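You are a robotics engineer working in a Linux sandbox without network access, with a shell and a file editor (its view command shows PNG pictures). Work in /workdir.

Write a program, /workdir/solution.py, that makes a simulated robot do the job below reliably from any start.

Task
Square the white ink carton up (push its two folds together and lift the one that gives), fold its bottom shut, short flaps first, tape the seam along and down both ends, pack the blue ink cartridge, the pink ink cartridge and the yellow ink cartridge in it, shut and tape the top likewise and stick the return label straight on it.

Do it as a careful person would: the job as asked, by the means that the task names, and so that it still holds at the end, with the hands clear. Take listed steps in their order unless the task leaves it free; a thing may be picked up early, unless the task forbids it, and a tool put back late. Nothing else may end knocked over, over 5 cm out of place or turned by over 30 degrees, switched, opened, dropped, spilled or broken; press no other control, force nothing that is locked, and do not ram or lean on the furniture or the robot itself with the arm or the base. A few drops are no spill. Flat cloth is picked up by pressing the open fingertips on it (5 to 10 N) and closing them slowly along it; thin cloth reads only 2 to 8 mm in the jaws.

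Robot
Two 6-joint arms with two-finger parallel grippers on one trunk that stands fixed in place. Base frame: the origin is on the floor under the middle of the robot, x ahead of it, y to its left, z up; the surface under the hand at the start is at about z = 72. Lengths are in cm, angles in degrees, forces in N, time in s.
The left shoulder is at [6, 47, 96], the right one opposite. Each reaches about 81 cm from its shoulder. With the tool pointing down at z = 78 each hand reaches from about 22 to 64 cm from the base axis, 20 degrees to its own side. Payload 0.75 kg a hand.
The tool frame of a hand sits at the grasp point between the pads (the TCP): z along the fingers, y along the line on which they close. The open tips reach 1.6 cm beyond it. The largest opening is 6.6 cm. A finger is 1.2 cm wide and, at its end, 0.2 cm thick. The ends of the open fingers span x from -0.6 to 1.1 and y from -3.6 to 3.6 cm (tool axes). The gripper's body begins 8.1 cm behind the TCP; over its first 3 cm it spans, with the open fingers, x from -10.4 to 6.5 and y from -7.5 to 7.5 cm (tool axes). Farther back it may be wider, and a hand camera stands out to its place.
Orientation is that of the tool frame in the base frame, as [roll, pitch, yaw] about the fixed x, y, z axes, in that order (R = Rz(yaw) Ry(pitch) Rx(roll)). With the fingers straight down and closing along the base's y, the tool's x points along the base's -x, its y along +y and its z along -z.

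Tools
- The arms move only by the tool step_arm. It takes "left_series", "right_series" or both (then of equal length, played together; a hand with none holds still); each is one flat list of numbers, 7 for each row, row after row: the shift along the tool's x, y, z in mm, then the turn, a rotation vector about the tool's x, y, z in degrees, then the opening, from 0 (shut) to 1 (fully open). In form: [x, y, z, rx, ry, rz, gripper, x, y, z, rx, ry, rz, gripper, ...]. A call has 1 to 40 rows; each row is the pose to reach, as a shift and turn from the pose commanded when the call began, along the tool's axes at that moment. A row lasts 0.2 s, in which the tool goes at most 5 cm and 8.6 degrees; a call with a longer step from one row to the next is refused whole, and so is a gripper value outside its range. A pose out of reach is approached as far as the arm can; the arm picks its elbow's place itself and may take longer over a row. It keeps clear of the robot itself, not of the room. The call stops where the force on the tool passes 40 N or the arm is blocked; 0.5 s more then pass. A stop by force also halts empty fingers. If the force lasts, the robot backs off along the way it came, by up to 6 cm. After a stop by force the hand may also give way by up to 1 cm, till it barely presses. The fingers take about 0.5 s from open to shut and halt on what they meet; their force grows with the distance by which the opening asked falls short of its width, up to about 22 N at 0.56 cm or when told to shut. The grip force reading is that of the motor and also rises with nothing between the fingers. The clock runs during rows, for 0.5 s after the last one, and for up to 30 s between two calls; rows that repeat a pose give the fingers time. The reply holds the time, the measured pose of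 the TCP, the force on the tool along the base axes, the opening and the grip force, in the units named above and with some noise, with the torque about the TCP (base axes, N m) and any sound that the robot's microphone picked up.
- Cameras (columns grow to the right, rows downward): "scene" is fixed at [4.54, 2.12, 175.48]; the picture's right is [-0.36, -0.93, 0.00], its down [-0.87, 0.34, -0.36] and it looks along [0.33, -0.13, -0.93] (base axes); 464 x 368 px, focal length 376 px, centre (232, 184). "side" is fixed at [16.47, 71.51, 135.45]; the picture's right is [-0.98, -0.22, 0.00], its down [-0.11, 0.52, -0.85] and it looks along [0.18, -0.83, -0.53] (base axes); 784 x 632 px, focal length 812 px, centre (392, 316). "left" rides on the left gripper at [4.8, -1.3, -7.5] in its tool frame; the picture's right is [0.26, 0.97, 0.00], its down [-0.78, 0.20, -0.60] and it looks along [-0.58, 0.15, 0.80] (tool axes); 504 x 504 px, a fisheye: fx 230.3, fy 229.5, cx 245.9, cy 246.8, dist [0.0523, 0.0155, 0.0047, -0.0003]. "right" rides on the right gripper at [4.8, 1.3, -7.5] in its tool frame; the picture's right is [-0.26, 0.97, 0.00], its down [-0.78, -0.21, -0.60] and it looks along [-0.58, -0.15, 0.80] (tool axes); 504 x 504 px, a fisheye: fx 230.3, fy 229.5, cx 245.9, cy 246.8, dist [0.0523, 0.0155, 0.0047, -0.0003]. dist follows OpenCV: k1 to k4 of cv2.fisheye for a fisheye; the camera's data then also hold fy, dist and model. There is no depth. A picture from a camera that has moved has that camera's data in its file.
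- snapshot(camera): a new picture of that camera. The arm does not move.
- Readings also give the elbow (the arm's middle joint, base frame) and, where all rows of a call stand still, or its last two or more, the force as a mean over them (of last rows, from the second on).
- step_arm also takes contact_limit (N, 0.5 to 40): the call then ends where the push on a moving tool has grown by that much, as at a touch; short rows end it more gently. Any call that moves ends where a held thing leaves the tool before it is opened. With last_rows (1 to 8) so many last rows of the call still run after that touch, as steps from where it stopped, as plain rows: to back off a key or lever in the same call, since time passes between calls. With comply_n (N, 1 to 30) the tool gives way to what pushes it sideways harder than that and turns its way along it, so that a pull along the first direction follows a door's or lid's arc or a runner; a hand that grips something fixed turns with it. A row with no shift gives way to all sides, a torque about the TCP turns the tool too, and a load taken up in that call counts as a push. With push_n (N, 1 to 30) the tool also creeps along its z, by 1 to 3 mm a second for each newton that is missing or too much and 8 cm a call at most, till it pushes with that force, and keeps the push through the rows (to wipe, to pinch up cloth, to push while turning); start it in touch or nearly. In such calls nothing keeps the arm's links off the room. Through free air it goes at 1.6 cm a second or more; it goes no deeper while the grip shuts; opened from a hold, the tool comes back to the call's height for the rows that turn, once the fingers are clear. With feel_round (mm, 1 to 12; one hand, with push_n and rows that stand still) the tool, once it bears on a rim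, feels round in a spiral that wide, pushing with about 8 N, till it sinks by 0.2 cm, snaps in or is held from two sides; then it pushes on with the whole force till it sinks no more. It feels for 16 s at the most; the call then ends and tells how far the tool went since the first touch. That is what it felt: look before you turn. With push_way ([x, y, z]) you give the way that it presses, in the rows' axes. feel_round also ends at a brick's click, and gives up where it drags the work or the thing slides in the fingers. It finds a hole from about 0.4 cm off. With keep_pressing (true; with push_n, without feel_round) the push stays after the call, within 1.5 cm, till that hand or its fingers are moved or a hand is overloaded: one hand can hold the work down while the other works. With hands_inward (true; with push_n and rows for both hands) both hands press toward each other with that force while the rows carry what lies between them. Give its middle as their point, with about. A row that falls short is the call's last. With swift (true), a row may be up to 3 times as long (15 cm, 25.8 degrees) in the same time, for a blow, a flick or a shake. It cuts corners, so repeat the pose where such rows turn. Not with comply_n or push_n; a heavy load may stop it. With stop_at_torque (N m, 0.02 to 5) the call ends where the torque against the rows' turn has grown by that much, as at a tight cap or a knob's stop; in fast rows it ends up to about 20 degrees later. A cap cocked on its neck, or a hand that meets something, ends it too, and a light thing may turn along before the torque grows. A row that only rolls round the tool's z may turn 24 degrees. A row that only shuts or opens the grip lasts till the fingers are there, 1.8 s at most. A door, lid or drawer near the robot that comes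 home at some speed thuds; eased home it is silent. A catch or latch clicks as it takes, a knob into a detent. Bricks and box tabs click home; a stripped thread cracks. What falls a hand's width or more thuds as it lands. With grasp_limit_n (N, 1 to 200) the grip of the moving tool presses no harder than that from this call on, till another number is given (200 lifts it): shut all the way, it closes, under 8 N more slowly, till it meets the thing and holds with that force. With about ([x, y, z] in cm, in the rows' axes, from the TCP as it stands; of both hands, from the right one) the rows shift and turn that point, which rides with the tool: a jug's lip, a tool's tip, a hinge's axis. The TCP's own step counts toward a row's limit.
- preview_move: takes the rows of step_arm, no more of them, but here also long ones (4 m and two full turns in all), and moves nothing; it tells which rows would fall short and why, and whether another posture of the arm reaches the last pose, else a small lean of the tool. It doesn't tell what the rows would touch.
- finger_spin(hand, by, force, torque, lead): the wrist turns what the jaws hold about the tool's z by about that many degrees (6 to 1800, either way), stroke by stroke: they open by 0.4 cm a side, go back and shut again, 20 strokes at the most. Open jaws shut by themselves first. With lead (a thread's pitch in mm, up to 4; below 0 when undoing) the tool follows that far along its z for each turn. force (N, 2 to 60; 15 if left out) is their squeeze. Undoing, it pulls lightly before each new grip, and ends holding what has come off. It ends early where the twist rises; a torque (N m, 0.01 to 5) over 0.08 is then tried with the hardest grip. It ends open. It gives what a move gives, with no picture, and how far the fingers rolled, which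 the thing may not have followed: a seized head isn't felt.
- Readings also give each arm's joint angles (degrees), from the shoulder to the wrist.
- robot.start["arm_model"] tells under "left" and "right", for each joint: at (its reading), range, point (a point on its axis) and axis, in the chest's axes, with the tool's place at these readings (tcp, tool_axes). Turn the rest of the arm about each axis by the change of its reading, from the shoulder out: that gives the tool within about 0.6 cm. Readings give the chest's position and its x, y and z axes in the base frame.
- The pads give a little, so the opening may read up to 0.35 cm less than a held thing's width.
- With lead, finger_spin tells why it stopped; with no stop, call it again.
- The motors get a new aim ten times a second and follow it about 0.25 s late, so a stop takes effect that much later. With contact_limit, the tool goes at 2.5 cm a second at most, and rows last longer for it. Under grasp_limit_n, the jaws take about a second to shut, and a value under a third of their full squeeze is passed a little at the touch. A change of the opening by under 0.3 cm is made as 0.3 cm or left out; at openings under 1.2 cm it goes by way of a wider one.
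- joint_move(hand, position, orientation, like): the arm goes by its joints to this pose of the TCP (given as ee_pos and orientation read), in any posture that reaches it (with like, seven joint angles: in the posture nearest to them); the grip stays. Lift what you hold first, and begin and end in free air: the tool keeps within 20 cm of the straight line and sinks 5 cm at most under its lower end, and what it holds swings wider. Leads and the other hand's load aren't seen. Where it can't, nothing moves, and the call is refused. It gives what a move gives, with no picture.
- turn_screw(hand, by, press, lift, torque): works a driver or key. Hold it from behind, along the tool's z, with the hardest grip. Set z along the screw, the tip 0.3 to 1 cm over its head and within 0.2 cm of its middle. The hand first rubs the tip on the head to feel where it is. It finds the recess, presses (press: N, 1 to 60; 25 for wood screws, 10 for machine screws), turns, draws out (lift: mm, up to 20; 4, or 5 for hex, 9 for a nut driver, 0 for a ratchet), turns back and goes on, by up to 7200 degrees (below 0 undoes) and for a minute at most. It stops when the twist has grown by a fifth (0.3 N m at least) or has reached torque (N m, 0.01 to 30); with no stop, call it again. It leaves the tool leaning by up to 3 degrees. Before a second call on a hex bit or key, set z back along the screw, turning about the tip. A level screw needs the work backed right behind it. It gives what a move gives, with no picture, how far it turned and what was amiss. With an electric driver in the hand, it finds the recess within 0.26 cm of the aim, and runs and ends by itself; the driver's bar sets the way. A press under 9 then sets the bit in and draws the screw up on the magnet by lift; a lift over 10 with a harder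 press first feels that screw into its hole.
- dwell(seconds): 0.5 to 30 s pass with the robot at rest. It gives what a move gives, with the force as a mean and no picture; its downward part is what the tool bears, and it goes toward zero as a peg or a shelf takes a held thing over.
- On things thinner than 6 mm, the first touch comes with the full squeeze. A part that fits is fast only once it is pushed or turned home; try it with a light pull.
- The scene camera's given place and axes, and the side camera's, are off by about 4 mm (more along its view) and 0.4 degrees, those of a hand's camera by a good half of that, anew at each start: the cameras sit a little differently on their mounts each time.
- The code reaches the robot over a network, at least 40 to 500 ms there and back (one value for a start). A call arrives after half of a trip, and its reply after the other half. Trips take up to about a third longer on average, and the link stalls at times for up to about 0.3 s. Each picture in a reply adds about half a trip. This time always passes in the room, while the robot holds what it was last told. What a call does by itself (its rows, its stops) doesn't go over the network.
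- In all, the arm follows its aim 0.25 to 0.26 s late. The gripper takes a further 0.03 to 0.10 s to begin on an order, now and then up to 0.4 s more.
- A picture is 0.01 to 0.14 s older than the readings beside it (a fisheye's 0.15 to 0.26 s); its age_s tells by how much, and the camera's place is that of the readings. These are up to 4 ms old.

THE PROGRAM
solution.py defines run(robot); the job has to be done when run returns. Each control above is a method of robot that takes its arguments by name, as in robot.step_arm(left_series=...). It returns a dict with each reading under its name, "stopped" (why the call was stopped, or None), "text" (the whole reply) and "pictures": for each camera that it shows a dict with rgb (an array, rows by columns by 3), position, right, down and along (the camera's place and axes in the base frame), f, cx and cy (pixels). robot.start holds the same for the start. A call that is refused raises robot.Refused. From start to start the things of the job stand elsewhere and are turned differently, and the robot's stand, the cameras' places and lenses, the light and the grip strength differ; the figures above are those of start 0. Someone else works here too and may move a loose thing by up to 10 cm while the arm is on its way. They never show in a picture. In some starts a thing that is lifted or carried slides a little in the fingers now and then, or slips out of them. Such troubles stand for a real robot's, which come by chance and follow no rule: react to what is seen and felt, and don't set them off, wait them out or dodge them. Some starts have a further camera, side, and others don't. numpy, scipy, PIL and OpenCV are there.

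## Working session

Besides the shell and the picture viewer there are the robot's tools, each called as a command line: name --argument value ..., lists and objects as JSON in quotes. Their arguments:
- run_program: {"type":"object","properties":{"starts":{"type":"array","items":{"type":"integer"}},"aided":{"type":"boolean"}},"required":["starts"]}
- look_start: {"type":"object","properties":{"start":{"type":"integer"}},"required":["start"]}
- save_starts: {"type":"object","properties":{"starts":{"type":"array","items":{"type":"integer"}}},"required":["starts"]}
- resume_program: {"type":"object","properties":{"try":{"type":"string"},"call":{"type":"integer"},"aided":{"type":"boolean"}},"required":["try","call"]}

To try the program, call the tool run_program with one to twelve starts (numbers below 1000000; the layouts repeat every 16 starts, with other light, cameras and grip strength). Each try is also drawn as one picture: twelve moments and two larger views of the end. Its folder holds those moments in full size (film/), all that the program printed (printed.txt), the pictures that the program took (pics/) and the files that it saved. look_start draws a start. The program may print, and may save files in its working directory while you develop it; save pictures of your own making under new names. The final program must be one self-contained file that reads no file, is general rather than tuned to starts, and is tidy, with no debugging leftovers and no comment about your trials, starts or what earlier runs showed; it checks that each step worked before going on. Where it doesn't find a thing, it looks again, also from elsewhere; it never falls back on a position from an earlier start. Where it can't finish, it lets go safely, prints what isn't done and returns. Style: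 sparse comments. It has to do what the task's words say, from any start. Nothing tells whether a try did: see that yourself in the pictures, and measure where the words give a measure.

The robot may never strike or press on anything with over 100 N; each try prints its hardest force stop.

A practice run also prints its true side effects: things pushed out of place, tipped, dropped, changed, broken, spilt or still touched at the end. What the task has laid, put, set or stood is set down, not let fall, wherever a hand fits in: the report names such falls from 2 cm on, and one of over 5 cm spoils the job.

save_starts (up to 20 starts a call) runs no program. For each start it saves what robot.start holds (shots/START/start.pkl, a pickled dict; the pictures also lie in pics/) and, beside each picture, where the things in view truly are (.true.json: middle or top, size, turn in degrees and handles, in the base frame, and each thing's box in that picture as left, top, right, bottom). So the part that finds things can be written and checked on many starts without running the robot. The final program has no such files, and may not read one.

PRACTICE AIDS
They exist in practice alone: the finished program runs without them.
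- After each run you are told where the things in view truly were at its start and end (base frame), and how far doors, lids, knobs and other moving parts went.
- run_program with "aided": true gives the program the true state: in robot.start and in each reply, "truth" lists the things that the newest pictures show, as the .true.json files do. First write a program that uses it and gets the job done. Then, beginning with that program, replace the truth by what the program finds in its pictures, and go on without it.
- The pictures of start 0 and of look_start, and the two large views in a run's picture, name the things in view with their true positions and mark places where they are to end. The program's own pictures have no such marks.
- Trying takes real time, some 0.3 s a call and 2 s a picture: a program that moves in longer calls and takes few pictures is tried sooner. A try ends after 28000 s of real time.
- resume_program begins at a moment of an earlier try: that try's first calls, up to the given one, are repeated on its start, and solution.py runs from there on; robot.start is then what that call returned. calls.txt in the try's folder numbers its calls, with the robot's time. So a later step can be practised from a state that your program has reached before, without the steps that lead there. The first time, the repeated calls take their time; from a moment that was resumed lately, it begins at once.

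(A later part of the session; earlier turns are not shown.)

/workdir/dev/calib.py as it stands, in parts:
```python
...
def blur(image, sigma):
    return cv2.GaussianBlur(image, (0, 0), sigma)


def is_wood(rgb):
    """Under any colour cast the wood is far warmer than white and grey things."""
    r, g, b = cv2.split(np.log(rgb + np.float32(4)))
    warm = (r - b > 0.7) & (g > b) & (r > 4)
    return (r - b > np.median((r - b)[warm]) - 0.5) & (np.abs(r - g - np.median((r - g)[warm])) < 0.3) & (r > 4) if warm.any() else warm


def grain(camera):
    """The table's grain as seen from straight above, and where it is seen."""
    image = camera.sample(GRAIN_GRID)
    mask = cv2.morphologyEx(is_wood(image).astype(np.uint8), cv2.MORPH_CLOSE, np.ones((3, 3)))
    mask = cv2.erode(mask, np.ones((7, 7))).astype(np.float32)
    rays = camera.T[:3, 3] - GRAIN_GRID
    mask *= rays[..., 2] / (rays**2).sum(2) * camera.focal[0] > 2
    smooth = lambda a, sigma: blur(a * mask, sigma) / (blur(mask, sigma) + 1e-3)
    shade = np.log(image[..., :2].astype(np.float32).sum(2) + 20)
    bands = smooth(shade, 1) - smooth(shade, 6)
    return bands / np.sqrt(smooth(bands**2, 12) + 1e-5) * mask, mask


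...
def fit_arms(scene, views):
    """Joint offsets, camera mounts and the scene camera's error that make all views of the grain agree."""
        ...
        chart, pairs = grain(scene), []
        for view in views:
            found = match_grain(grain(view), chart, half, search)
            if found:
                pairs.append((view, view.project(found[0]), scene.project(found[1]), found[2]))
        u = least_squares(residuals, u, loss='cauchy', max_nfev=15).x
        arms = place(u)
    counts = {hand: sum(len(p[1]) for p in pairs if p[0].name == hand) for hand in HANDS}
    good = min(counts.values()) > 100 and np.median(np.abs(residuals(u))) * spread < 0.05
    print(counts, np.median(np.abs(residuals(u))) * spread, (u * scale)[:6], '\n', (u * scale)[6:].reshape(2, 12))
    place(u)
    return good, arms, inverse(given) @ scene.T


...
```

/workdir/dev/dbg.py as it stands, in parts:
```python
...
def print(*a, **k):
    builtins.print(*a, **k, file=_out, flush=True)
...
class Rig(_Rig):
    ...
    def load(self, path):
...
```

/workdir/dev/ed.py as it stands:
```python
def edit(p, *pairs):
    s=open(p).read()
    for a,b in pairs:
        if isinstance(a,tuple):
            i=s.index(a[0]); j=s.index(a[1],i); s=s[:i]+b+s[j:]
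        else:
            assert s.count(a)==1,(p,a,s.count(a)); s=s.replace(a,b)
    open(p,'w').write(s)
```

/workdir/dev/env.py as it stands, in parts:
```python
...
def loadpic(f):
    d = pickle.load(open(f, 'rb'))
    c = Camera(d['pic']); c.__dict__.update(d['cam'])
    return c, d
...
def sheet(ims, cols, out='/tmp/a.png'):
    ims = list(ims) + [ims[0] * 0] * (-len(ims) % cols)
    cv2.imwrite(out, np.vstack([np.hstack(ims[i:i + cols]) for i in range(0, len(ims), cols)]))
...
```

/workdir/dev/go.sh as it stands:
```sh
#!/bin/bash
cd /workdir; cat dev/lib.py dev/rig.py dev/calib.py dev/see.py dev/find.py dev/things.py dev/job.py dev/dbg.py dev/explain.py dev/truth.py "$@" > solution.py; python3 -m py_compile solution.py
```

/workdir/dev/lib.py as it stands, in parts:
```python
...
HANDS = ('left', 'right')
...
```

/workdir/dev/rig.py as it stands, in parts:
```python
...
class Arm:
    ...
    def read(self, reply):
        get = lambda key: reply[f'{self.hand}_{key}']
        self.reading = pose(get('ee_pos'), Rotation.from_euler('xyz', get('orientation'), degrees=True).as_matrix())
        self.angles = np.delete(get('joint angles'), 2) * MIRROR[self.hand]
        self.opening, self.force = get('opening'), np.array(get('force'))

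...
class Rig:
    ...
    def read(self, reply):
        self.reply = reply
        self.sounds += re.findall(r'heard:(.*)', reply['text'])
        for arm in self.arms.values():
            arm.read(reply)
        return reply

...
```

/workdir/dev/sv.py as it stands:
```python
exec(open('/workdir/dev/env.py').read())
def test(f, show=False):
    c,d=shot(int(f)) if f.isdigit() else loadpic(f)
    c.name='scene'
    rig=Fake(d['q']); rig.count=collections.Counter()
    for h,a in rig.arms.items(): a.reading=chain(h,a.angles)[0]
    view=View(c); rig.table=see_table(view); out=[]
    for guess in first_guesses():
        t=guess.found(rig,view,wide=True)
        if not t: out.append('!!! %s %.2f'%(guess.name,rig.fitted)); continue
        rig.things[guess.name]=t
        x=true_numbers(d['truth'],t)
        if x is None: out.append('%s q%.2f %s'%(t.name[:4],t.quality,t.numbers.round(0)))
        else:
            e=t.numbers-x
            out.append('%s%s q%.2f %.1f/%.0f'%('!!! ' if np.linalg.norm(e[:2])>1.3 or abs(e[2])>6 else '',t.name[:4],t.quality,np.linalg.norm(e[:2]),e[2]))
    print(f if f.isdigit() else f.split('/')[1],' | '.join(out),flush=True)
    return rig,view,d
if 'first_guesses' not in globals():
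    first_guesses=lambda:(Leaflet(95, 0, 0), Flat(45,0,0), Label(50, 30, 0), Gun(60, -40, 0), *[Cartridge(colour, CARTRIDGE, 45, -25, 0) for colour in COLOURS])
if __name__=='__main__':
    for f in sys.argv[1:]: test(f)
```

View /tmp/a.png

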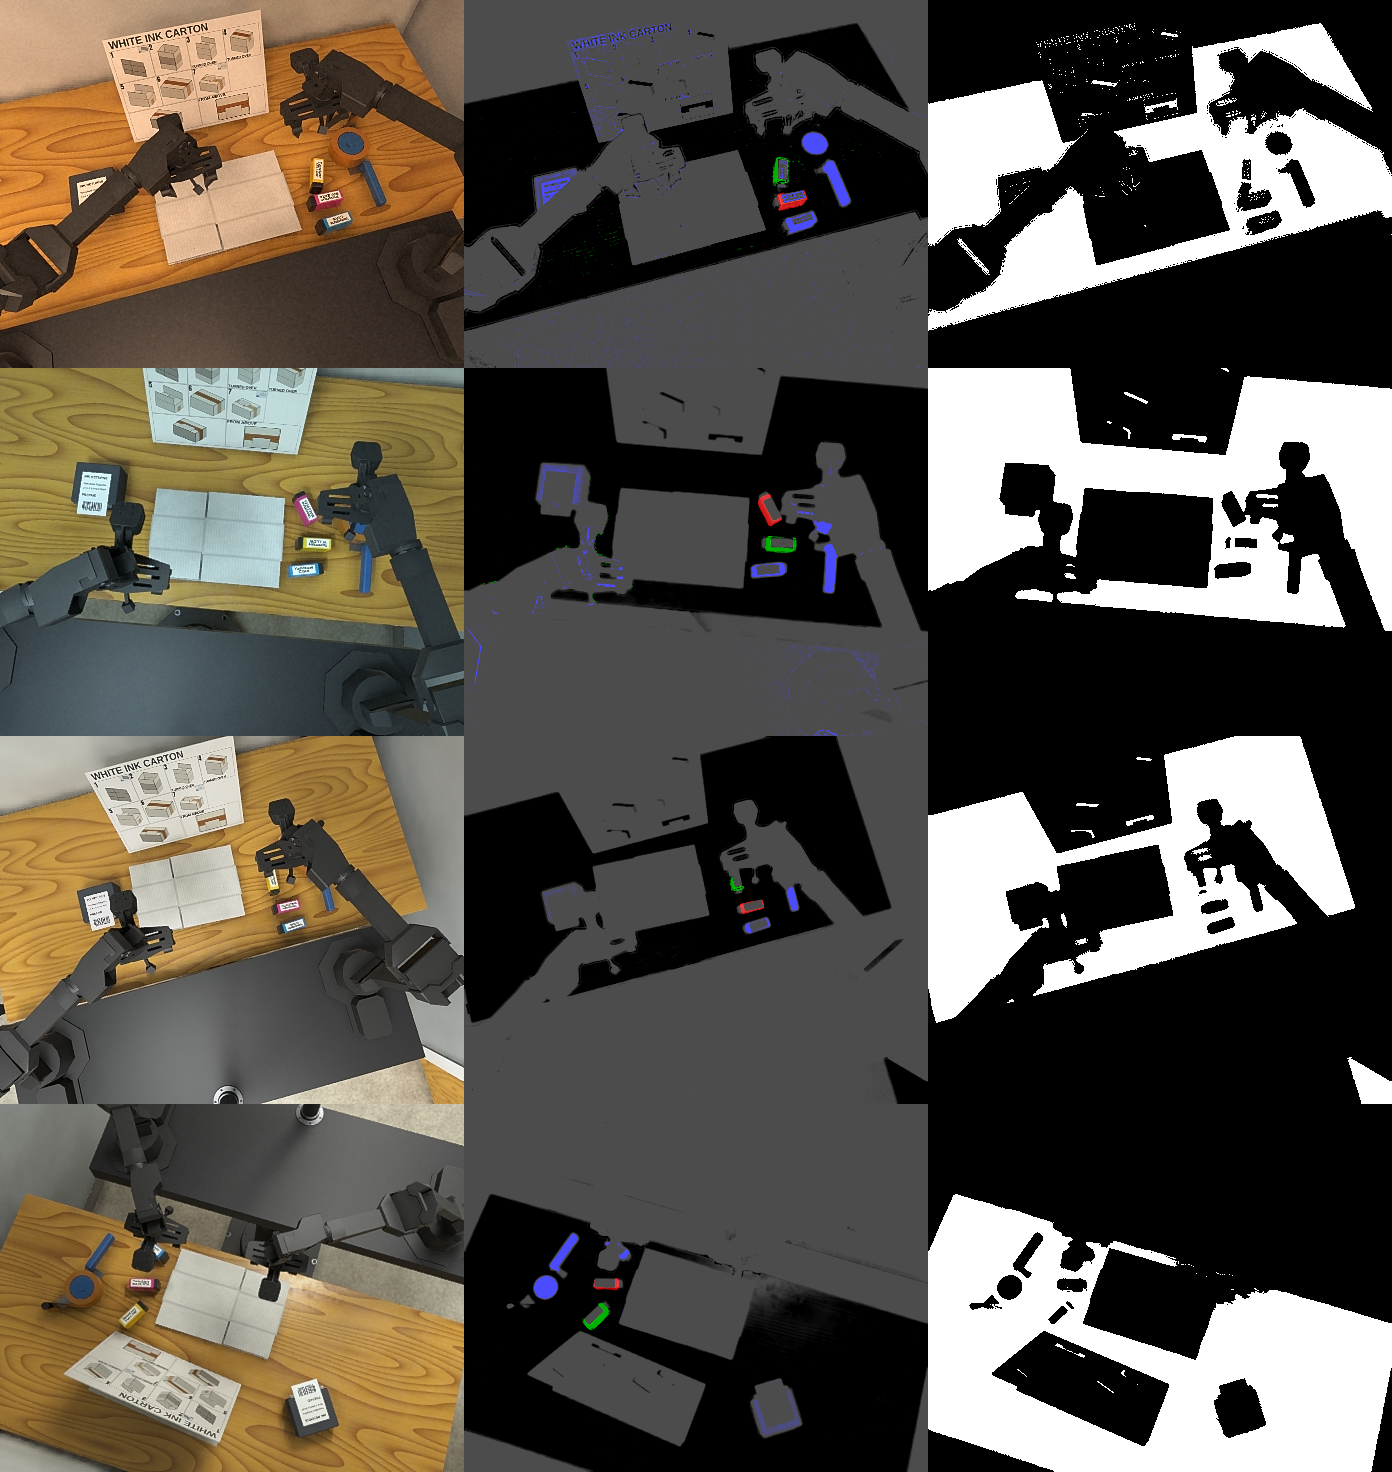

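```bash
cd /workdir; cat > /tmp/c1.py <<'E'
exec(open('/workdir/dev/env.py').read())
for r in sys.argv[1:]:
    scene,_=loadpic(f'runs/{r}/p002_scene.pkl')
    views=[loadpic(f)[0] for f in sorted(glob.glob(f'runs/{r}/p0[012]?_[lr]*.pkl'))[:16]]
    print(r, open(f'runs/{r}/out.txt').read().split('\n')[1][:100])
    g=fit_arms(scene,views)
E
(python3 /tmp/c1.py 086_start30 086_start24 086_start17 > /tmp/o1 &  python3 /tmp/c1.py 086_start19 086_start23 086_start26 > /tmp/o2; wait); cat /tmp/o1 /tmp/o2 | grep -v '^ \['; seq 32 71 | xargs -P2 -n20 python3 dev/sv.py 2>&1 | sort | sed -E 's/\| (!!! )?(labe|gun)[^|]*//g; s/\| (blue|pink|yell|cart) q[^|]*//g' | cut -c1-200
```

```text
086_start30 {'left': 148, 'right': 524} 0.02019047394007142 [-0.5  -0.03  0.41  0.    0.67 -0.37] 
{'left': 137, 'right': 500} 0.018115128739487594 [-0.28 -0.02  0.24 -0.02  0.53 -0.28] 
086_start24 {'left': 817, 'right': 581} 0.01460471217877232 [ 0.    0.26  0.16 -0.05  0.37  0.68] 
{'left': 802, 'right': 575} 0.015119996694273464 [ 0.    0.23  0.14 -0.07  0.37  0.66] 
086_start17 {'left': 961, 'right': 680} 0.01467103351736262 [ 0.13  0.35  0.21 -0.34 -0.02 -0.18] 
{'left': 950, 'right': 686} 0.01465266841709586 [ 0.12  0.38  0.24 -0.32 -0.02 -0.17] 
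086_start19 {'left': 434, 'right': 594} 0.01507158674954281 [ 0.9  -0.02 -0.28  0.01 -0.34  1.12] 
{'left': 406, 'right': 607} 0.015176794799327799 [ 0.87  0.03 -0.29  0.01 -0.34  1.06] 
086_start23 {'left': 1018, 'right': 320} 0.012310543693165683 [ 0.41  0.31  0.24 -0.19 -0.06  0.42] 
{'left': 1007, 'right': 320} 0.012507075301741591 [ 0.34  0.31  0.2  -0.2  -0.03  0.44] 
086_start26 {'left': 559, 'right': 680} 0.01503237809549482 [-0.25 -0.07  0.36  0.22 -0.03 -0.09] 
{'left': 539, 'right': 655} 0.014686268725255042 [-0.26 -0.07  0.38  0.23 -0.03 -0.08] 
32 leaf q0.91 [65. -8.  1.] | !!! blue q0.94 1.3/-1 | !!! pink q0.87 1.3/1 | !!! yell q0.75 1.5/-1
33 leaf q0.92 [ 72. -15.  13.] | !!! pink q0.74 0.5/-6 | !!! yellow cartridge 0.00
34 leaf q0.88 [70. -7.  0.] | !!! pink q0.59 1.3/-20 
35 leaf q0.91 [69. -7. -0.] 
36 leaf q0.90 [64. -8. -0.] 
37 leaf q0.90 [65. -8.  0.] | !!! yell q0.85 1.9/-2
38 leaf q0.87 [65. -7. -0.] 
39 leaf q0.92 [ 65. -17.  -6.] | !!! yellow cartridge 0.09
40 leaf q0.89 [67. -8. -6.] 
41 leaf q0.90 [72. -5. -3.] | !!! blue q0.94 1.5/-0 
42 leaf q0.90 [70. -6.  1.] 
43 leaf q0.89 [75. -8. -0.] | !!! cart q0.94 10.7/-90 | !!! pink cartridge 0.09 
44 leaf q0.90 [64. -8.  0.] 
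45 leaf q0.91 [64. -6. -0.] 
46 leaf q0.89 [64. -7.  0.] | !!! yell q0.71 1.9/-2
47 leaf q0.92 [ 68. -10.   7.] 
48 leaf q0.87 [64. -7. -0.] 
49 leaf q0.90 [ 72. -15.  13.] | !!! blue cartridge 0.40 | !!! pink q0.56 0.2/-7 
50 leaf q0.88 [69. -7.  0.] | !!! blue q0.87 1.6/12 | !!! yellow cartridge 0.47
51 leaf q0.89 [69. -7.  0.] 
52 leaf q0.87 [63. -7.  0.] 
53 leaf q0.92 [64. -7. -0.] 
54 leaf q0.91 [65. -8.  0.] | !!! yellow cartridge 0.00
55 leaf q0.91 [ 64. -18.  -5.] | !!! blue q0.88 1.6/-1 | !!! pink cartridge 0.09 | !!! yellow cartridge 0.00
56 leaf q0.92 [68. -8. -6.] | !!! blue cartridge 0.39 | !!! pink cartridge 0.00 
57 leaf q0.89 [72. -5. -3.] | !!! yellow cartridge 0.00
58 leaf q0.93 [69. -5.  2.] 
59 leaf q0.92 [74. -7.  0.] 
60 leaf q0.90 [63. -8. -0.] | !!! yellow cartridge 0.32
61 leaf q0.86 [63. -7.  0.] | !!! yell q0.78 1.4/-3
62 leaf q0.88 [64. -7.  0.] 
63 leaf q0.92 [ 69. -11.   7.] | !!! blue q0.62 1.7/-23 
64 leaf q0.86 [65. -7. -1.] 
65 leaf q0.90 [ 73. -16.  12.] 
66 leaf q0.91 [69. -6. -0.] 
67 leaf q0.91 [69. -7. -0.] 
68 leaf q0.90 [64. -8. -0.] 
69 leaf q0.90 [64. -7.  0.] 
70 leaf q0.85 [64. -8. -0.] 
71 leaf q0.96 [ 64. -17.  -7.] | !!! blue q0.67 1.9/80 
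```

```bash
cd /workdir; cat > /tmp/v6.py <<'E'
exec(open('/workdir/dev/env.py').read())
ims=[loadpic(f)[0].rgb[...,::-1] for f in ('runs/086_start30/p010_left.pkl','runs/086_start30/p011_right.pkl','runs/086_start23/p011_right.pkl')]
R=[]
for n in range(32,72):
    st = pickle.load(open(f'shots/{n}/start.pkl', 'rb'))
    for h in HANDS:
        im=st['pictures'][h]['rgb']; w=is_wood(im)
        g=im[...,1].astype(np.float32)
        m=cv2.erode(np.uint8(w),np.ones((9,9)))>0
        R.append((n,h,np.median(im[w],0),w.mean(),(blur(g,0.7)-blur(g,2))[m].std()/np.median(g[m]),im))
R.sort(key=lambda r:r[4])
for r in R[:4]+R[-2:]: print(*r[:5])
ims+=[r[5][...,::-1] for r in R[:2]]
R.sort(key=lambda r:r[2][0])
for r in R[:2]+R[-2:]: print(*r[:5])
ims+=[R[0][5][...,::-1],R[-1][5][...,::-1]]
R.sort(key=lambda r:r[2][0]/r[2][2])
for r in R[:2]+R[-2:]: print(*r[:5])
ims+=[R[0][5][...,::-1]]
sheet([cv2.resize(i,(420,420)) for i in ims],4)
E
python3 /tmp/v6.py; grep -h "^{'left" runs/08*/out.txt | cut -c1-36 | sort -u | awk '{printf "%s%s ",$2,$4}'
```

```text
62 left [191. 147.  74.] 0.2902376228269085 0.020082964
33 left [190. 139.  64.] 0.1815987969261779 0.021128496
42 left [174. 135.  63.] 0.19806626354245402 0.02174308
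50 right [139. 102.  47.] 0.2401108591584782 0.022164358
60 left [158. 115.  54.] 0.22611961451247165 0.032569945
58 left [153. 115.  55.] 0.1741583207357017 0.033747535
53 right [122.  89.  40.] 0.3214561287477954 0.028856788
68 right [124.  91.  41.] 0.24656714537666918 0.025390442
63 left [205. 150.  68.] 0.2216120244394054 0.030005062
56 left [208. 154.  69.] 0.2013692050894432 0.02232337
57 right [159. 125.  63.] 0.2155218568909045 0.02439257
62 left [191. 147.  74.] 0.2902376228269085 0.020082964
67 right [183. 129.  54.] 0.2378472222222222 0.031912766
35 right [155. 108.  45.] 0.2662981859410431 0.027192973
1018,320} 1054,411} 1064,429} 148,524} 251,723} 258,644} 334,739} 434,594} 468,689} 475,700} 497,559} 559,562} 559,680} 563,740} 567,738} 650,635} 674,739} 681,649} 683,735} 716,770} 764,744} 769,752} 775,752} 783,637} 815,682} 817,581} 825,692} 864,699} 893,755} 939,748} 946,771} 961,680} 
```

View /tmp/a.png

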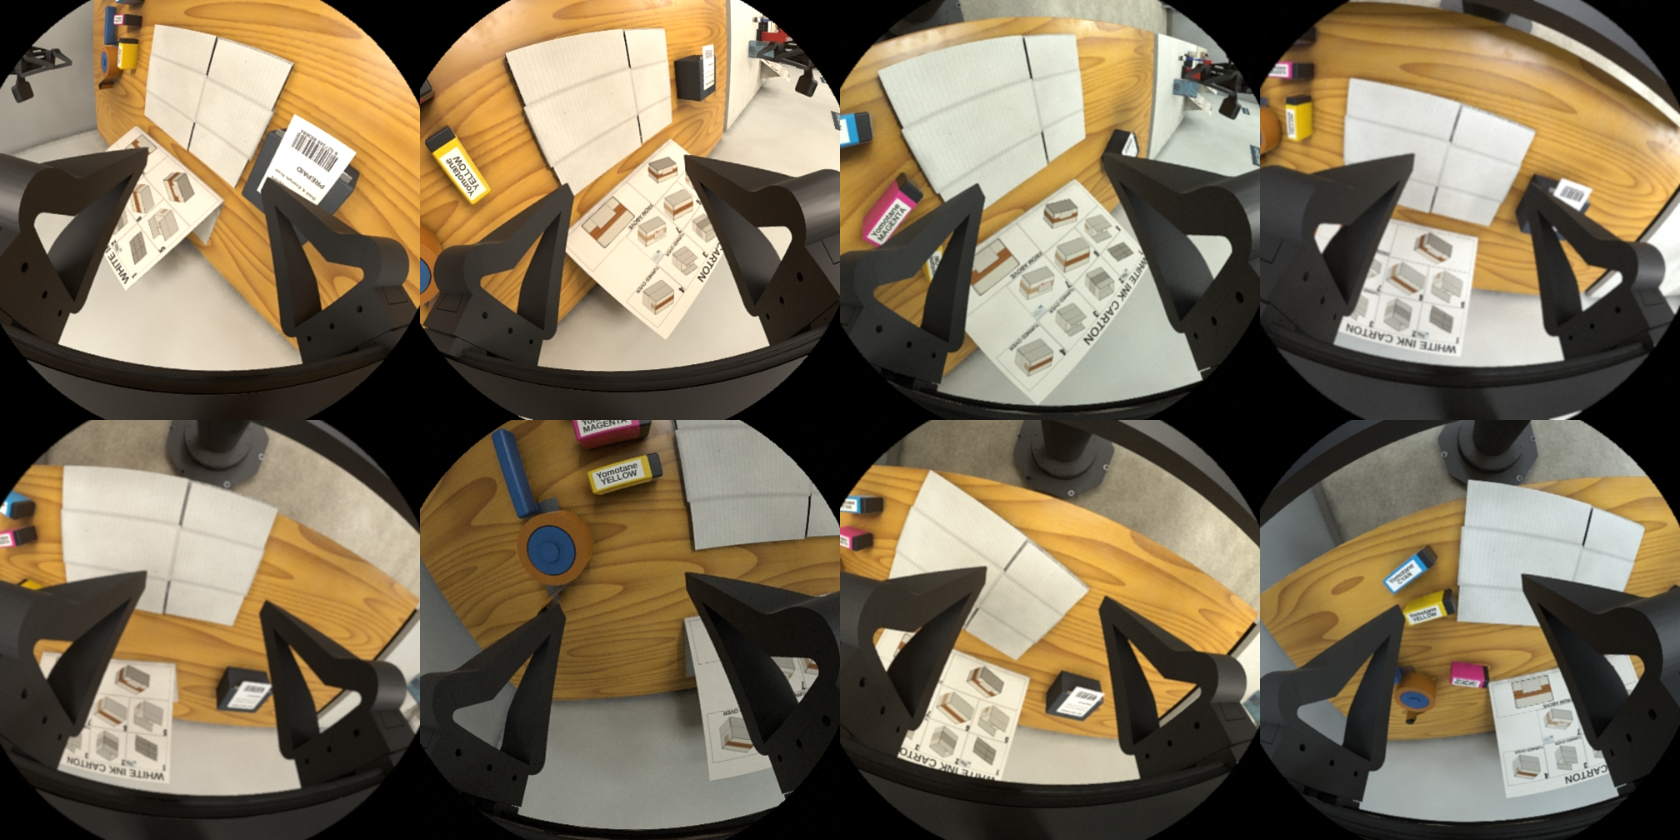

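```bash
cd /workdir; python3 - <<'E'
exec(open('/workdir/dev/ed.py').read())
edit('dev/calib.py',("* camera.focal[0] > 2\n","* camera.focal[0] > (1.3 if camera.dist is None else 2)\n"),("min(counts.values()) > 100","min(counts.values()) > 60"))
E
(python3 /tmp/c1.py 086_start30 085_start4 086_start20 > /tmp/o1 &  python3 /tmp/c1.py 086_start19 086_start24 > /tmp/o2; wait); cat /tmp/o1 /tmp/o2; for r in 086_start30 085_start4 086_start20 086_start19 086_start24; do sed -n 3,4p runs/$r/out.txt; done
```

```text
086_start30 {'left': 148, 'right': 524} 0.02019047394007142 [-0.5  -0.03  0.41  0.    0.67 -0.37] 
{'left': 795, 'right': 640} 0.016385845911221986 [ 0.07  0.43  0.15  0.15  0.33 -0.24] 
 [[ 0.53 -0.42  0.22 -1.84 -1.52  0.38 -0.1  -0.04 -0.12 -0.01 -0.08 -0.  ]
 [-1.28 -0.54  0.5   3.79 -1.85 -2.5   0.4   0.04 -0.06 -0.09 -0.16  0.04]]
085_start4 {'left': 251, 'right': 723} 0.016949361237370418 [ 0.45 -0.1  -0.47  0.24  0.24 -0.77] 
{'left': 955, 'right': 773} 0.01543762350052892 [ 0.41 -0.15 -0.62  0.26  0.23 -0.73] 
 [[-0.58 -0.03  0.05  3.64  1.1   0.94  0.01  0.1   0.02 -0.02  0.08 -0.  ]
 [ 1.74  0.48 -0.76 -3.52 -0.86  1.18 -0.28 -0.08  0.15 -0.24 -0.02  0.05]]
086_start20 {'left': 334, 'right': 739} 0.017971961086658536 [ 0.35  0.16 -1.36 -0.1   0.03 -0.9 ] 
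{'left': 892, 'right': 754} 0.016680149180661064 [ 0.49  0.27 -1.47 -0.04 -0.1  -0.97] 
 [[-0.6   0.14 -0.14  3.73  1.14  0.98  0.1   0.16 -0.01 -0.17 -0.28  0.01]
 [ 1.65  0.49 -0.76 -3.44 -0.83  1.07 -0.01 -0.09  0.19 -0.07  0.4   0.1 ]]
086_start19 {'left': 434, 'right': 594} 0.01507158674954281 [ 0.9  -0.02 -0.28  0.01 -0.34  1.12] 
{'left': 845, 'right': 710} 0.012944847929432535 [ 1.02  0.44 -0.53  0.23 -0.42  1.14] 
 [[ 0.3  -0.17 -0.15 -1.84 -1.01  2.1   0.13 -0.03  0.2  -0.   -0.06 -0.09]
 [ 0.19  0.32 -0.48 -2.3   1.53  0.43  0.03 -0.04 -0.04 -0.24 -0.29  0.  ]]
086_start24 {'left': 817, 'right': 581} 0.01460471217877232 [ 0.    0.26  0.16 -0.05  0.37  0.68] 
{'left': 952, 'right': 577} 0.014928708834351021 [ 0.16  0.33  0.15 -0.02  0.29  0.69] 
 [[ 0.1  -0.62  0.49 -3.39 -2.29 -2.01  0.08  0.19 -0.34 -0.09  0.01 -0.09]
 [-0.77  0.14 -0.46 -0.59  4.06  5.04  0.14  0.08 -0.03 -0.18 -0.14 -0.02]]
 [[ 0.6  -0.36 -0.06 -1.82 -1.39  0.4  -0.09 -0.03 -0.13  0.06 -0.13  0.  ]
 [-1.23 -0.38  0.24  3.7  -1.92 -2.52  0.4   0.04 -0.05 -0.09 -0.13  0.04]]
 [[-0.58 -0.09  0.14  3.65  1.02  0.99  0.03  0.08  0.1  -0.03  0.09 -0.04]
 [ 1.74  0.53 -0.8  -3.53 -0.85  1.15 -0.28 -0.1   0.17 -0.27  0.01  0.04]]
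 [[-0.53  0.28 -0.31  3.75  1.15  1.12  0.14  0.16  0.05 -0.2  -0.18 -0.03]
 [ 1.57  0.53 -0.77 -3.45 -0.81  1.07 -0.01 -0.1   0.18 -0.08  0.41  0.1 ]]
 [[ 0.33 -0.07 -0.2  -1.84 -1.    2.14  0.13 -0.02  0.24  0.   -0.1  -0.13]
 [ 0.16  0.54 -0.68 -2.33  1.56  0.39  0.03 -0.05 -0.01 -0.24 -0.25  0.  ]]
 [[ 0.07 -0.65  0.54 -3.4  -2.35 -2.01  0.07  0.2  -0.32 -0.08 -0.01 -0.1 ]
 [-0.77  0.2  -0.53 -0.6   4.09  5.03  0.15  0.08 -0.05 -0.17 -0.14 -0.02]]
```

```bash
cd /workdir; for s in 20 24; do echo == $s; awk '/^#### 2/,/^#### 3/' runs/086_start$s/out.txt | grep -vE 'choose|^ck|confirm' | sed -E 's/ F [-0-9,]+//g' | tail -n +12 | head -22 | cut -c1-230; done
```

```text
== 20
142half l 31.7,1.1,87.3 lag -0.0,-0.1,0.1 | r 46.6,-14.6,94.6 lag -0.6,0.6,-0.4 |  C=[34.8, -12.5, 84.6]/-52/90 lb=96 LW=90 rb=29
143folded l 31.7,1.2,87.3 lag -0.0,-0.1,0.1 | r 44.7,-12.2,89.2 lag 0.0,-0.1,-0.5 |  C=[34.8, -12.4, 84.6]/-52/90 bt=1 lb=96 LW=90 rb=94
148astride l 31.7,1.2,87.3 lag -0.0,-0.1,0.1 | r 48.3,-13.9,87.1 lag -0.0,0.2,-0.4 |  C=[34.8, -12.4, 84.6]/-52/90 bt=1 lb=96 LW=89 rb=116
149creased l 31.7,1.2,87.3 lag -0.0,-0.1,0.1 | r 49.0,-14.7,87.1 lag 0.0,0.1,-0.4 |  C=[34.7, -12.6, 84.6]/-52/90 bt=1 lb=96 LW=90 rb=148
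154sprung l 33.3,-1.1,98.7 lag 0.1,-0.1,0.2 | r 48.4,-13.9,99.1 lag 0.1,0.1,-0.2 |  C=[34.8, -12.6, 84.6]/-51/90 ft=1 lb=96 LW=90 rb=89
find q0.93 carton 41.2,-7.8,129.3,88.8,95,0,95,-0 err 0.4,-0.0,0.3,-1.2,nan,nan,nan,-0 | off 0.2,-0.3,1.2 
162pinched l 29.8,52.0,108.6 lag 0.0,0.1,-0.5 | r 35.2,-12.6,94.2 lag 0.0,-0.1,0.1 |  C=[34.8, -12.6, 84.6]/-51/90 bt=1 ft=1 lb=96 LW=90 rb=89
165half l 46.2,-3.6,96.0 lag -1.2,-1.0,-1.0 | r 35.1,-12.7,94.2 lag 0.1,0.0,0.1 |  C=[34.7, -12.7, 84.6]/-51/90 bb=14 bt=1 fb=2 ft=1 lb=96 LW=89 rb=89
166folded l 42.9,-6.5,91.4 lag -0.1,0.1,-1.5 | r 35.1,-12.7,94.2 lag 0.1,0.0,0.1 |  C=[34.6, -12.7, 84.6]/-51/90 bb=79 bt=1 fb=1 ft=2 lb=96 LW=88 rb=89
169pressed l 42.5,-6.3,90.3 lag 0.2,-0.2,-0.4 | r 35.1,-12.7,94.2 lag 0.1,0.0,0.1 |  C=[34.6, -12.7, 84.6]/-51/90 bb=90 bt=1 fb=1 ft=2 lb=96 LW=89 rb=90
174half l 42.4,-6.3,90.0 lag 0.3,-0.2,-0.0 | r 37.2,-11.2,95.1 lag 0.2,0.3,-0.2 |  C=[36.5, -11.3, 84.7]/-51/91 bb=90 bt=13 fb=7 ft=-1 lb=96 LW=89 rb=92
175folded l 43.0,-5.8,89.7 lag -0.2,-0.7,0.3 | r 39.9,-8.8,92.2 lag -0.3,-0.3,-2.5 |  C=[37.3, -10.6, 84.6]/-51/91 bb=90 bt=19 fb=48 ft=-2 lb=95 LW=89 rb=93
179shut l 44.1,-5.0,100.5 lag 0.3,-0.1,-0.3 | r 37.9,-10.6,99.6 lag -0.1,0.1,0.6 |  C=[37.6, -10.5, 84.6]/-50/90 bb=53 bt=8 fb=26 ft=-1 lb=95 LW=89 rb=89
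find q0.93 carton 43.7,-5.7,129.6,89.2,81,50,93,31 err 0.2,-0.1,-0.4,-0.8,nan,nan,nan,nan | off 2.6,2.1,0.2 
188carried l 29.6,51.8,108.1 lag 0.3,0.3,-0.0 | r 33.8,-11.3,95.8 lag 0.1,0.1,0.5 |  C=[37.6, -10.5, 84.6]/-50/90 bb=53 fb=26 ft=-1 lb=95 LW=89 rb=89
find q0.93 carton 43.7,-5.7,129.5,89.3,79,49,93,31 err 0.2,-0.1,-0.5,-0.7,nan,nan,nan,nan | off 3.7,0.8,1.5 
198carried l 29.5,51.8,108.0 lag 0.3,0.3,-0.0 | r 33.7,-11.2,96.3 lag 0.2,0.1,0.0 |  C=[37.6, -10.5, 84.6]/-50/90 bb=53 fb=26 ft=-1 lb=95 LW=89 rb=89
find q0.92 carton 43.7,-5.7,129.5,89.2,78,48,93,32 err 0.2,-0.1,-0.5,-0.8,nan,nan,nan,nan | off 3.7,0.8,1.5 
208carried l 29.5,51.8,108.1 lag 0.3,0.3,-0.0 | r 33.9,-11.0,96.0 lag 0.0,-0.1,0.3 |  C=[37.6, -10.5, 84.6]/-50/90 bb=53 fb=26 ft=-1 lb=95 LW=89 rb=89
FAILED it does not work out
== 24
131folded l 31.4,1.0,87.9 lag 0.0,0.1,-0.5 | r 44.8,-12.1,89.4 lag -0.2,-0.2,-0.7 |  C=[34.8, -11.5, 84.6]/-48/90 lb=96 LW=87 rb=92
136astride l 31.4,1.0,87.9 lag 0.0,0.1,-0.5 | r 48.2,-13.5,87.0 lag 0.0,-0.0,-0.3 |  C=[34.7, -11.6, 84.6]/-49/90 ft=1 lb=96 LW=87 rb=119
  !! 137 ['stopped in row 7 (right hand): the held thing left the tool; the commanded pose is now the measured one']
138creased l 31.4,1.0,87.9 lag -0.0,-0.0,0.1 | r 49.1,-14.4,87.0 lag -0.1,-0.1,-0.3 |  C=[35.1, -11.9, 84.6]/-49/90 bt=1 lb=96 LW=87 rb=150
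143sprung l 33.2,-1.1,98.6 lag 0.0,0.0,0.3 | r 48.4,-13.8,98.3 lag -0.1,0.0,0.6 |  C=[35.2, -12.1, 84.6]/-49/90 lb=96 LW=87 rb=94
find q0.93 carton 40.9,-8.1,130.5,86.3,95,0,95,-0 err -0.1,-1.1,-0.5,-3.7,nan,nan,nan,0 | off 0.1,-0.7,2.0 
152pinched l 29.8,52.0,108.0 lag 0.1,0.1,0.0 | r 35.1,-13.0,94.3 lag -0.0,-0.1,0.0 |  C=[35.2, -12.1, 84.7]/-49/90 ft=1 lb=96 LW=87 rb=94
155half l 46.2,-4.1,95.2 lag -1.5,-0.8,-0.2 | r 35.0,-13.1,94.3 lag 0.0,-0.0,0.0 |  C=[35.0, -12.3, 84.7]/-50/90 bb=12 fb=1 ft=1 lb=96 LW=87 rb=94
156folded l 43.0,-7.0,91.0 lag -0.5,0.3,-1.0 | r 35.0,-13.2,94.3 lag 0.1,0.1,0.0 |  C=[35.0, -12.4, 84.6]/-50/90 bb=84 fb=1 lb=96 LW=87 rb=94
159pressed l 42.8,-6.9,90.4 lag -0.4,0.1,-0.5 | r 35.0,-13.2,94.2 lag 0.0,0.1,0.1 |  C=[35.0, -12.3, 84.6]/-50/90 bb=90 bt=1 fb=1 lb=96 LW=87 rb=94
164half l 42.7,-6.9,90.3 lag -0.3,0.1,-0.3 | r 36.7,-11.5,95.1 lag 0.4,0.2,-0.2 |  C=[36.7, -10.9, 84.6]/-50/91 bb=90 bt=16 fb=7 ft=-2 lb=96 LW=87 rb=94
165folded l 42.6,-6.9,90.0 lag -0.2,0.1,-0.1 | r 39.5,-9.0,91.3 lag -0.2,-0.5,-1.7 |  C=[37.1, -10.5, 84.6]/-50/91 bb=90 bt=19 fb=67 ft=-1 lb=96 LW=87 rb=94
169shut l 44.2,-5.3,99.7 lag -0.1,-0.0,0.5 | r 37.4,-10.9,99.6 lag 0.3,0.1,0.6 |  C=[37.2, -10.5, 84.6]/-48/90 bb=53 bt=8 fb=38 ft=-1 lb=96 LW=88 rb=89
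find q0.92 carton 42.8,-6.4,130.5,88.3,88,55,90,53 err -0.1,-1.0,-1.5,-1.7,nan,nan,nan,nan | off 1.9,1.7,-0.0 
#### 3 tape its bottom
```

```bash
cd /workdir; cat dev/walls.py | head -30; python3 dev/walls.py runs/086_start{24,27,31,19,23,25,0} | cut -c1-420
```

```text
import re,sys,glob
for d in sys.argv[1:]:
    line=''; 
    for l in open(d+'/out.txt'):
        if l.startswith('####'): step=l.split()[1]
        if l.startswith('ck gun'): line='%s s%s @%s:'%(d.split('_')[1][5:],step,l.split()[2]); n=0
        m=re.match(r' (\d+) (\S+) p(\S+) at (\S+) ang (\S+) .* F (\S+) ?(.*)',l)
        if m and line:
            at=m[4].split(','); p=m[3].replace('-0','0')
            line+=' %s%s,%s%s'%({'0,0':'h'}.get(p,''),at[0],at[2],''.join({'rip':'r','snap':'S'}.get(w,'?') for w in m[7].split()))
        if line and (l.startswith('Again') or 'taped' in l[:10]): print(line.replace('-1','-1'), l[7:25].strip() if l.startswith('Again') else 'OK'); line=''
24 s3 @195: h-13.2,-5.7 -12.6,-7.1 -12.5,-4.3 -12.5,-1.1 h-12.6,-3.6 h-12.6,-5.0 h-12.5,-5.0 -12.5,-6.8 -12.5,-3.7 -12.5,-1.5 h-12.5,-3.3r h-12.5,-5.1rS h-12.8,-4.9rS -12.5,-6.5S -12.5,-4.1 -12.5,-2.0 h-12.5,-2.8 h-12.5,-4.9 h-12.7,-4.8 -12.5,-6.2 -12.5,-3.3 -12.5,-1.3 h-12.5,-4.5r h-12.5,-5.9rS h-12.8,-5.4rS the tape does not
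24 s3 @272: h-13.6,-5.8r -12.4,-6.6 -12.3,-4.0 -12.3,-1.0rr h-11.0,4.1 h-10.1,2.6 -9.6,1.1r -7.1,1.0r -4.6,1.0rr -1.9,1.0r 1.6,1.0rr 2.8,1.0r 6.8,0.9r 9.9,1.0r h15.7,-2.2 h13.2,-1.4 12.8,-2.9r 12.8,-4.0 12.9,-5.7r 13.1,-6.3 13.3,-6.1 13.6,-6.0S OK
24 s7 @517: h-13.2,-5.8 -12.5,-6.7 -12.5,-4.3rSr -12.5,-1.6r h-11.6,4.2r h-10.1,2.7r h-10.3,2.8r h-10.2,2.8r -9.7,1.0 h-9.9,1.3 h-10.0,1.9 -9.6,1.0 h-9.8,1.2 h-10.1,2.5 h-10.2,1.5 -7.4,1.0r -6.5,1.0r -6.5,1.0 -6.5,0.9 -6.5,0.9 h-6.6,3.6 h-5.2,2.6 h-4.6,1.9 -5.9,1.3 -5.9,1.3 h-2.9,1.4r h-2.4,2.4r h-4.9,1.1r -2.2,1.2r 0.8,1.1r 2.9,1.0r 7.1,0.9r 10.0,0.3r h15.3,-1.5 h13.3,-0.9 12.5,-2.5r 12.5,-2.8 12.5,-5.9rSr 12.5,-7.6
27 s3 @208: h-13.2,-5.9 -12.6,-6.2 -12.6,-2.2r -12.5,-0.5 h-12.3,1.8r h-10.1,2.2r -9.3,0.9 h-9.7,1.7 h-10.2,2.4 -9.6,1.0 h-9.6,1.9 h-10.4,2.6 h-10.3,2.0 -9.5,0.9 h-9.6,2.2 h-10.1,2.3 -9.9,0.9 h-9.7,2.2 h-10.3,2.3 the tape does not
27 s3 @275: h-13.4,-5.8 -12.7,-6.3 -12.7,-3.1r -12.7,-1.1r h-12.6,3.5 h-10.0,2.6 -9.3,0.8r -7.0,0.8r -3.9,0.9r -1.4,0.8rr 1.2,0.9r 3.6,0.8r 7.1,0.9r 10.0,0.9r h14.4,-0.6 h13.7,-1.5 h13.1,-1.7 h13.1,-1.9 12.7,-3.6 h13.8,-0.2 h13.2,-1.0 12.8,-1.7r 12.7,-3.3r 12.9,-6.3r 13.0,-7.8 12.8,-7.7 14.3,-7.2 14.3,-6.9 OK
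27 s7 @532: h-13.5,-5.5 -12.6,-6.3 -12.5,-2.7rSr -12.1,0.1r h-12.6,1.5r h-9.9,2.2r -9.5,1.0 h-9.8,1.9 -9.7,1.0 h-9.5,1.9 h-10.2,2.0 -10.2,1.1 h-9.4,1.7 h-10.2,1.9 -10.1,1.0 h-9.6,1.9 h-10.3,2.1 the tape does not
27 s7 @595: h-13.2,-5.9 -12.6,-5.9 -12.6,-4.4rSr -12.0,0.2r h-12.3,2.6 h-9.5,2.3 h-10.2,2.1 -9.4,1.0r -6.7,1.0r -4.1,1.0r -1.2,1.1rr 0.9,1.1r 4.3,1.0r 7.0,1.1r 9.9,1.1r h13.9,0.2 h13.1,-1.2 12.2,-2.6r 12.2,-2.5 12.2,-6.2rSr 12.2,-7.9r 12.3,-7.8 13.5,-7.4 14.5,-7.1 OK
31 s3 @207: h-13.2,-5.8 -12.5,-6.2 -12.5,-3.5r -12.5,-1.5r h-11.9,4.0 h-10.2,2.7 h-10.5,2.8 h-10.0,3.0 -9.9,1.0r -6.9,0.9r -3.8,0.9r -1.1,0.9r 1.8,1.0r 3.8,1.0r 7.1,1.0r 10.0,1.0r h14.2,-0.1 h13.3,-1.2 12.9,-3.3 h14.0,-1.0 h13.2,-0.8 12.8,-0.9r 12.5,-1.1 12.5,-8.9 h13.9,-3.2 h13.1,-2.2 12.4,-2.9r 12.4,-6.0r 12.3,-7.5 12.4,-7.3 13.5,-6.9 13.9,-6.3 OK
31 s7 @476: h-13.0,-6.3 h-13.3,-5.6 -12.5,-5.8r -12.4,-3.5Sr -12.4,-1.5r h-12.2,3.9 h-11.6,2.3 h-9.2,3.4 h-10.9,2.7 -10.1,0.1r -5.4,0.6r -5.2,0.2r 0.5,1.0r 1.0,1.0 4.3,1.1r 5.5,2.8r 12.7,0.1r h13.0,1.0 h13.2,-1.0 12.5,-3.0 h14.0,-0.8 h13.1,-0.9 12.7,-1.8 h13.8,-1.9 h13.1,-1.2 12.7,-2.0rr 13.0,-2.9 13.0,-6.2rSr 12.9,-7.9r 13.0,-7.6 14.4,-7.0 14.3,-6.6 OK
19 s3 @204: h-13.2,-5.9 -12.5,-6.1 -12.6,-3.3r -12.6,-1.0r h-12.5,3.4 h-10.1,2.5 -9.5,0.8r -6.8,0.9r -4.3,0.9r -1.1,0.9r 1.3,1.0r 3.3,1.0r 7.1,1.1r 9.8,1.1r h16.2,-2.0 h13.3,-1.1 12.9,-3.3r 13.0,-3.9 13.4,-5.6 h13.7,-2.7 h13.8,-2.0 h13.9,-2.1 13.9,-3.0 13.9,-6.3 h13.8,-4.1 h13.7,-3.3 h13.8,-3.5 13.9,-3.5 13.6,-3.6 h14.2,-2.0 h13.7,-2.5 h13.7,-2.3 13.5,-3.6 13.5,-5.6r 13.4,-6.8 13.3,-6.9 13.9,-6.7 14.3,-6.4 OK
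19 s7 @485: h-13.3,-5.7 -12.6,-6.1 -12.6,-4.1r -12.6,-0.9r h-11.9,3.0 h-8.9,2.4 h-10.0,2.1 -9.4,1.1r -6.9,1.1r -4.1,1.1r -1.3,1.2r 0.9,1.2r 4.0,1.2r 7.1,1.2r 9.9,1.2r h13.8,0.1 h13.4,-1.0 13.0,-2.8r 13.0,-2.8 13.0,-5.9rSr 13.0,-7.8r 13.1,-7.8 14.4,-7.5 15.4,-7.0 OK
23 s3 @205: h-13.3,-5.7 -12.5,-6.8 -12.6,-4.4r -12.5,-1.0 h-10.3,3.9 h-9.6,2.5 h-10.4,2.0 -9.3,0.9r -7.0,0.9r -4.3,0.9r -1.5,0.9r 1.4,1.0r 2.8,1.0r 6.9,1.0 9.7,1.0 h5.6,1.0 h4.3,1.4 6.4,1.0rr 9.1,1.0 h14.1,0.0r h13.3,-1.1r 12.7,-2.6 h13.9,-1.2 h13.1,-0.9 13.1,-1.7r 12.8,-3.5 12.9,-6.5 h13.0,-3.5 h13.3,-2.5 h13.2,-2.4 12.9,-3.8 12.9,-5.6 h13.2,-3.5 h13.1,-2.4 h13.2,-2.6 13.4,-4.5 12.9,-5.6 h13.4,-3.2 h13.5,-2.3 h13.0,
23 s3 @317: h-13.1,-6.0 -12.6,-6.6 -12.6,-2.7r -10.7,0.8r h-11.7,1.7 h-10.2,1.3 h-10.1,1.4 h-10.4,1.5 -9.8,0.8r -6.7,0.9r -4.3,0.9rr -1.8,0.9r 1.6,0.9r 3.2,1.0rr 5.5,1.1r 9.4,1.1r h15.1,-1.3 h13.3,-1.4 11.6,-3.9 h14.1,-0.2 h13.2,-1.3 11.7,-1.1r 11.7,-3.7r 11.7,-6.1r 11.8,-8.0 12.0,-8.0 12.8,-7.7 13.8,-7.3 OK
23 s7 @595: h-13.0,-5.5 -12.4,-6.5 -12.3,-4.2rSr -12.3,-1.5r h-12.1,4.0 h-10.1,2.9 h-10.3,3.1 h-10.2,3.1 -9.4,0.4r -7.1,0.4r -4.5,0.5r -1.9,0.6rr 1.9,0.7r 3.6,0.7r 7.2,0.9r 10.2,1.1r h14.8,-1.0 h13.4,-0.9 12.6,-2.2r 12.9,-3.0 12.8,-6.0rSr 12.9,-7.9r 12.8,-7.8 14.0,-7.5 14.8,-7.1 OK
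25 s3 @210: h-13.5,-5.3 h-13.1,-5.7 -12.6,-6.8 -12.6,-4.3 -12.5,-0.5 h-12.6,-4.8 h-12.6,-5.5 h-12.9,-5.6 -12.5,-6.8 -12.5,-2.9r -12.5,-0.6r h-11.1,3.0 h-9.0,2.1 h-10.0,2.6 -9.4,1.2r -6.9,1.2r -4.2,1.1r -1.5,1.0r 1.6,1.0r 3.6,1.0r 5.9,1.0 9.5,0.9 h5.6,1.0 h4.7,1.7 5.9,1.0r 8.4,0.9r h14.8,-0.7 h13.2,-1.1 12.9,-3.4 h14.0,-0.7 h13.1,-1.1 12.8,-1.1Sr 12.2,-1.2 11.9,-7.5 h14.5,-3.4 h13.5,-2.5 h13.5,-2.4 11.9,-3.3r 11.8,-6.
25 s3 @338: h-13.2,-4.8 h-13.3,-6.0 -12.8,-7.1 -12.8,-3.7 -12.7,-0.7r h-11.6,3.4r h-10.2,2.3r -9.3,1.0 h-9.7,2.1 h-10.1,2.3 -9.8,1.1 h-9.6,1.6 h-10.3,2.2 -9.7,1.1 h-9.7,1.9 h-10.2,1.9 -9.6,1.2 h-9.8,1.9 the tape does not
0 s3 @231: h-13.4,-5.7 -12.5,-6.2 -12.6,-3.7r -10.7,1.0 h-12.4,2.2 h-10.3,2.1 h-10.2,2.2 -9.5,0.9r -6.7,0.9rr -3.9,0.9rr -1.4,1.1r 1.3,1.1r 4.0,1.1rr 6.9,1.1rr 9.8,1.1r h14.0,-0.1 h13.4,-1.2 12.0,-2.7 h14.2,-1.3 h13.2,-1.0 12.1,-1.5r 11.9,-4.6r 11.9,-7.0 11.9,-8.3 12.4,-8.4 13.5,-8.0 14.5,-7.6 OK
0 s7 @486: h-13.0,-5.7 -12.3,-6.0r -12.3,-4.4Sr -12.3,-1.5r h-12.2,3.8r h-8.6,2.4r h-10.2,2.1r -9.0,1.1 h-9.9,2.4 h-10.3,1.8 -9.4,1.1 h-9.5,1.4 h-10.2,2.3 h-10.5,1.6 -9.4,1.1 h-9.6,2.2 h-10.4,2.1 -9.7,1.1 h-9.7,2.0 h-10.0,2.0 the tape does not
0 s7 @555: h-13.4,-5.9 -12.5,-6.3 -12.5,-3.9r -12.4,-1.2r h-11.8,3.3 h-9.6,2.3 h-9.8,1.9 -9.2,1.1r -6.9,1.1r -4.0,1.1r -1.2,1.1r 1.1,1.1rr 4.1,1.1r 7.0,1.2r 10.0,1.2r h14.3,-0.5 h13.1,-1.0 12.9,-3.4 h14.0,-0.6 h13.2,-1.2 12.8,-1.7 h14.0,-1.8 h13.3,-1.3 12.7,-1.9r 12.8,-3.0 12.7,-5.9rSr 12.6,-7.6r 12.9,-7.5 14.0,-7.3 14.8,-6.9 OK
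```

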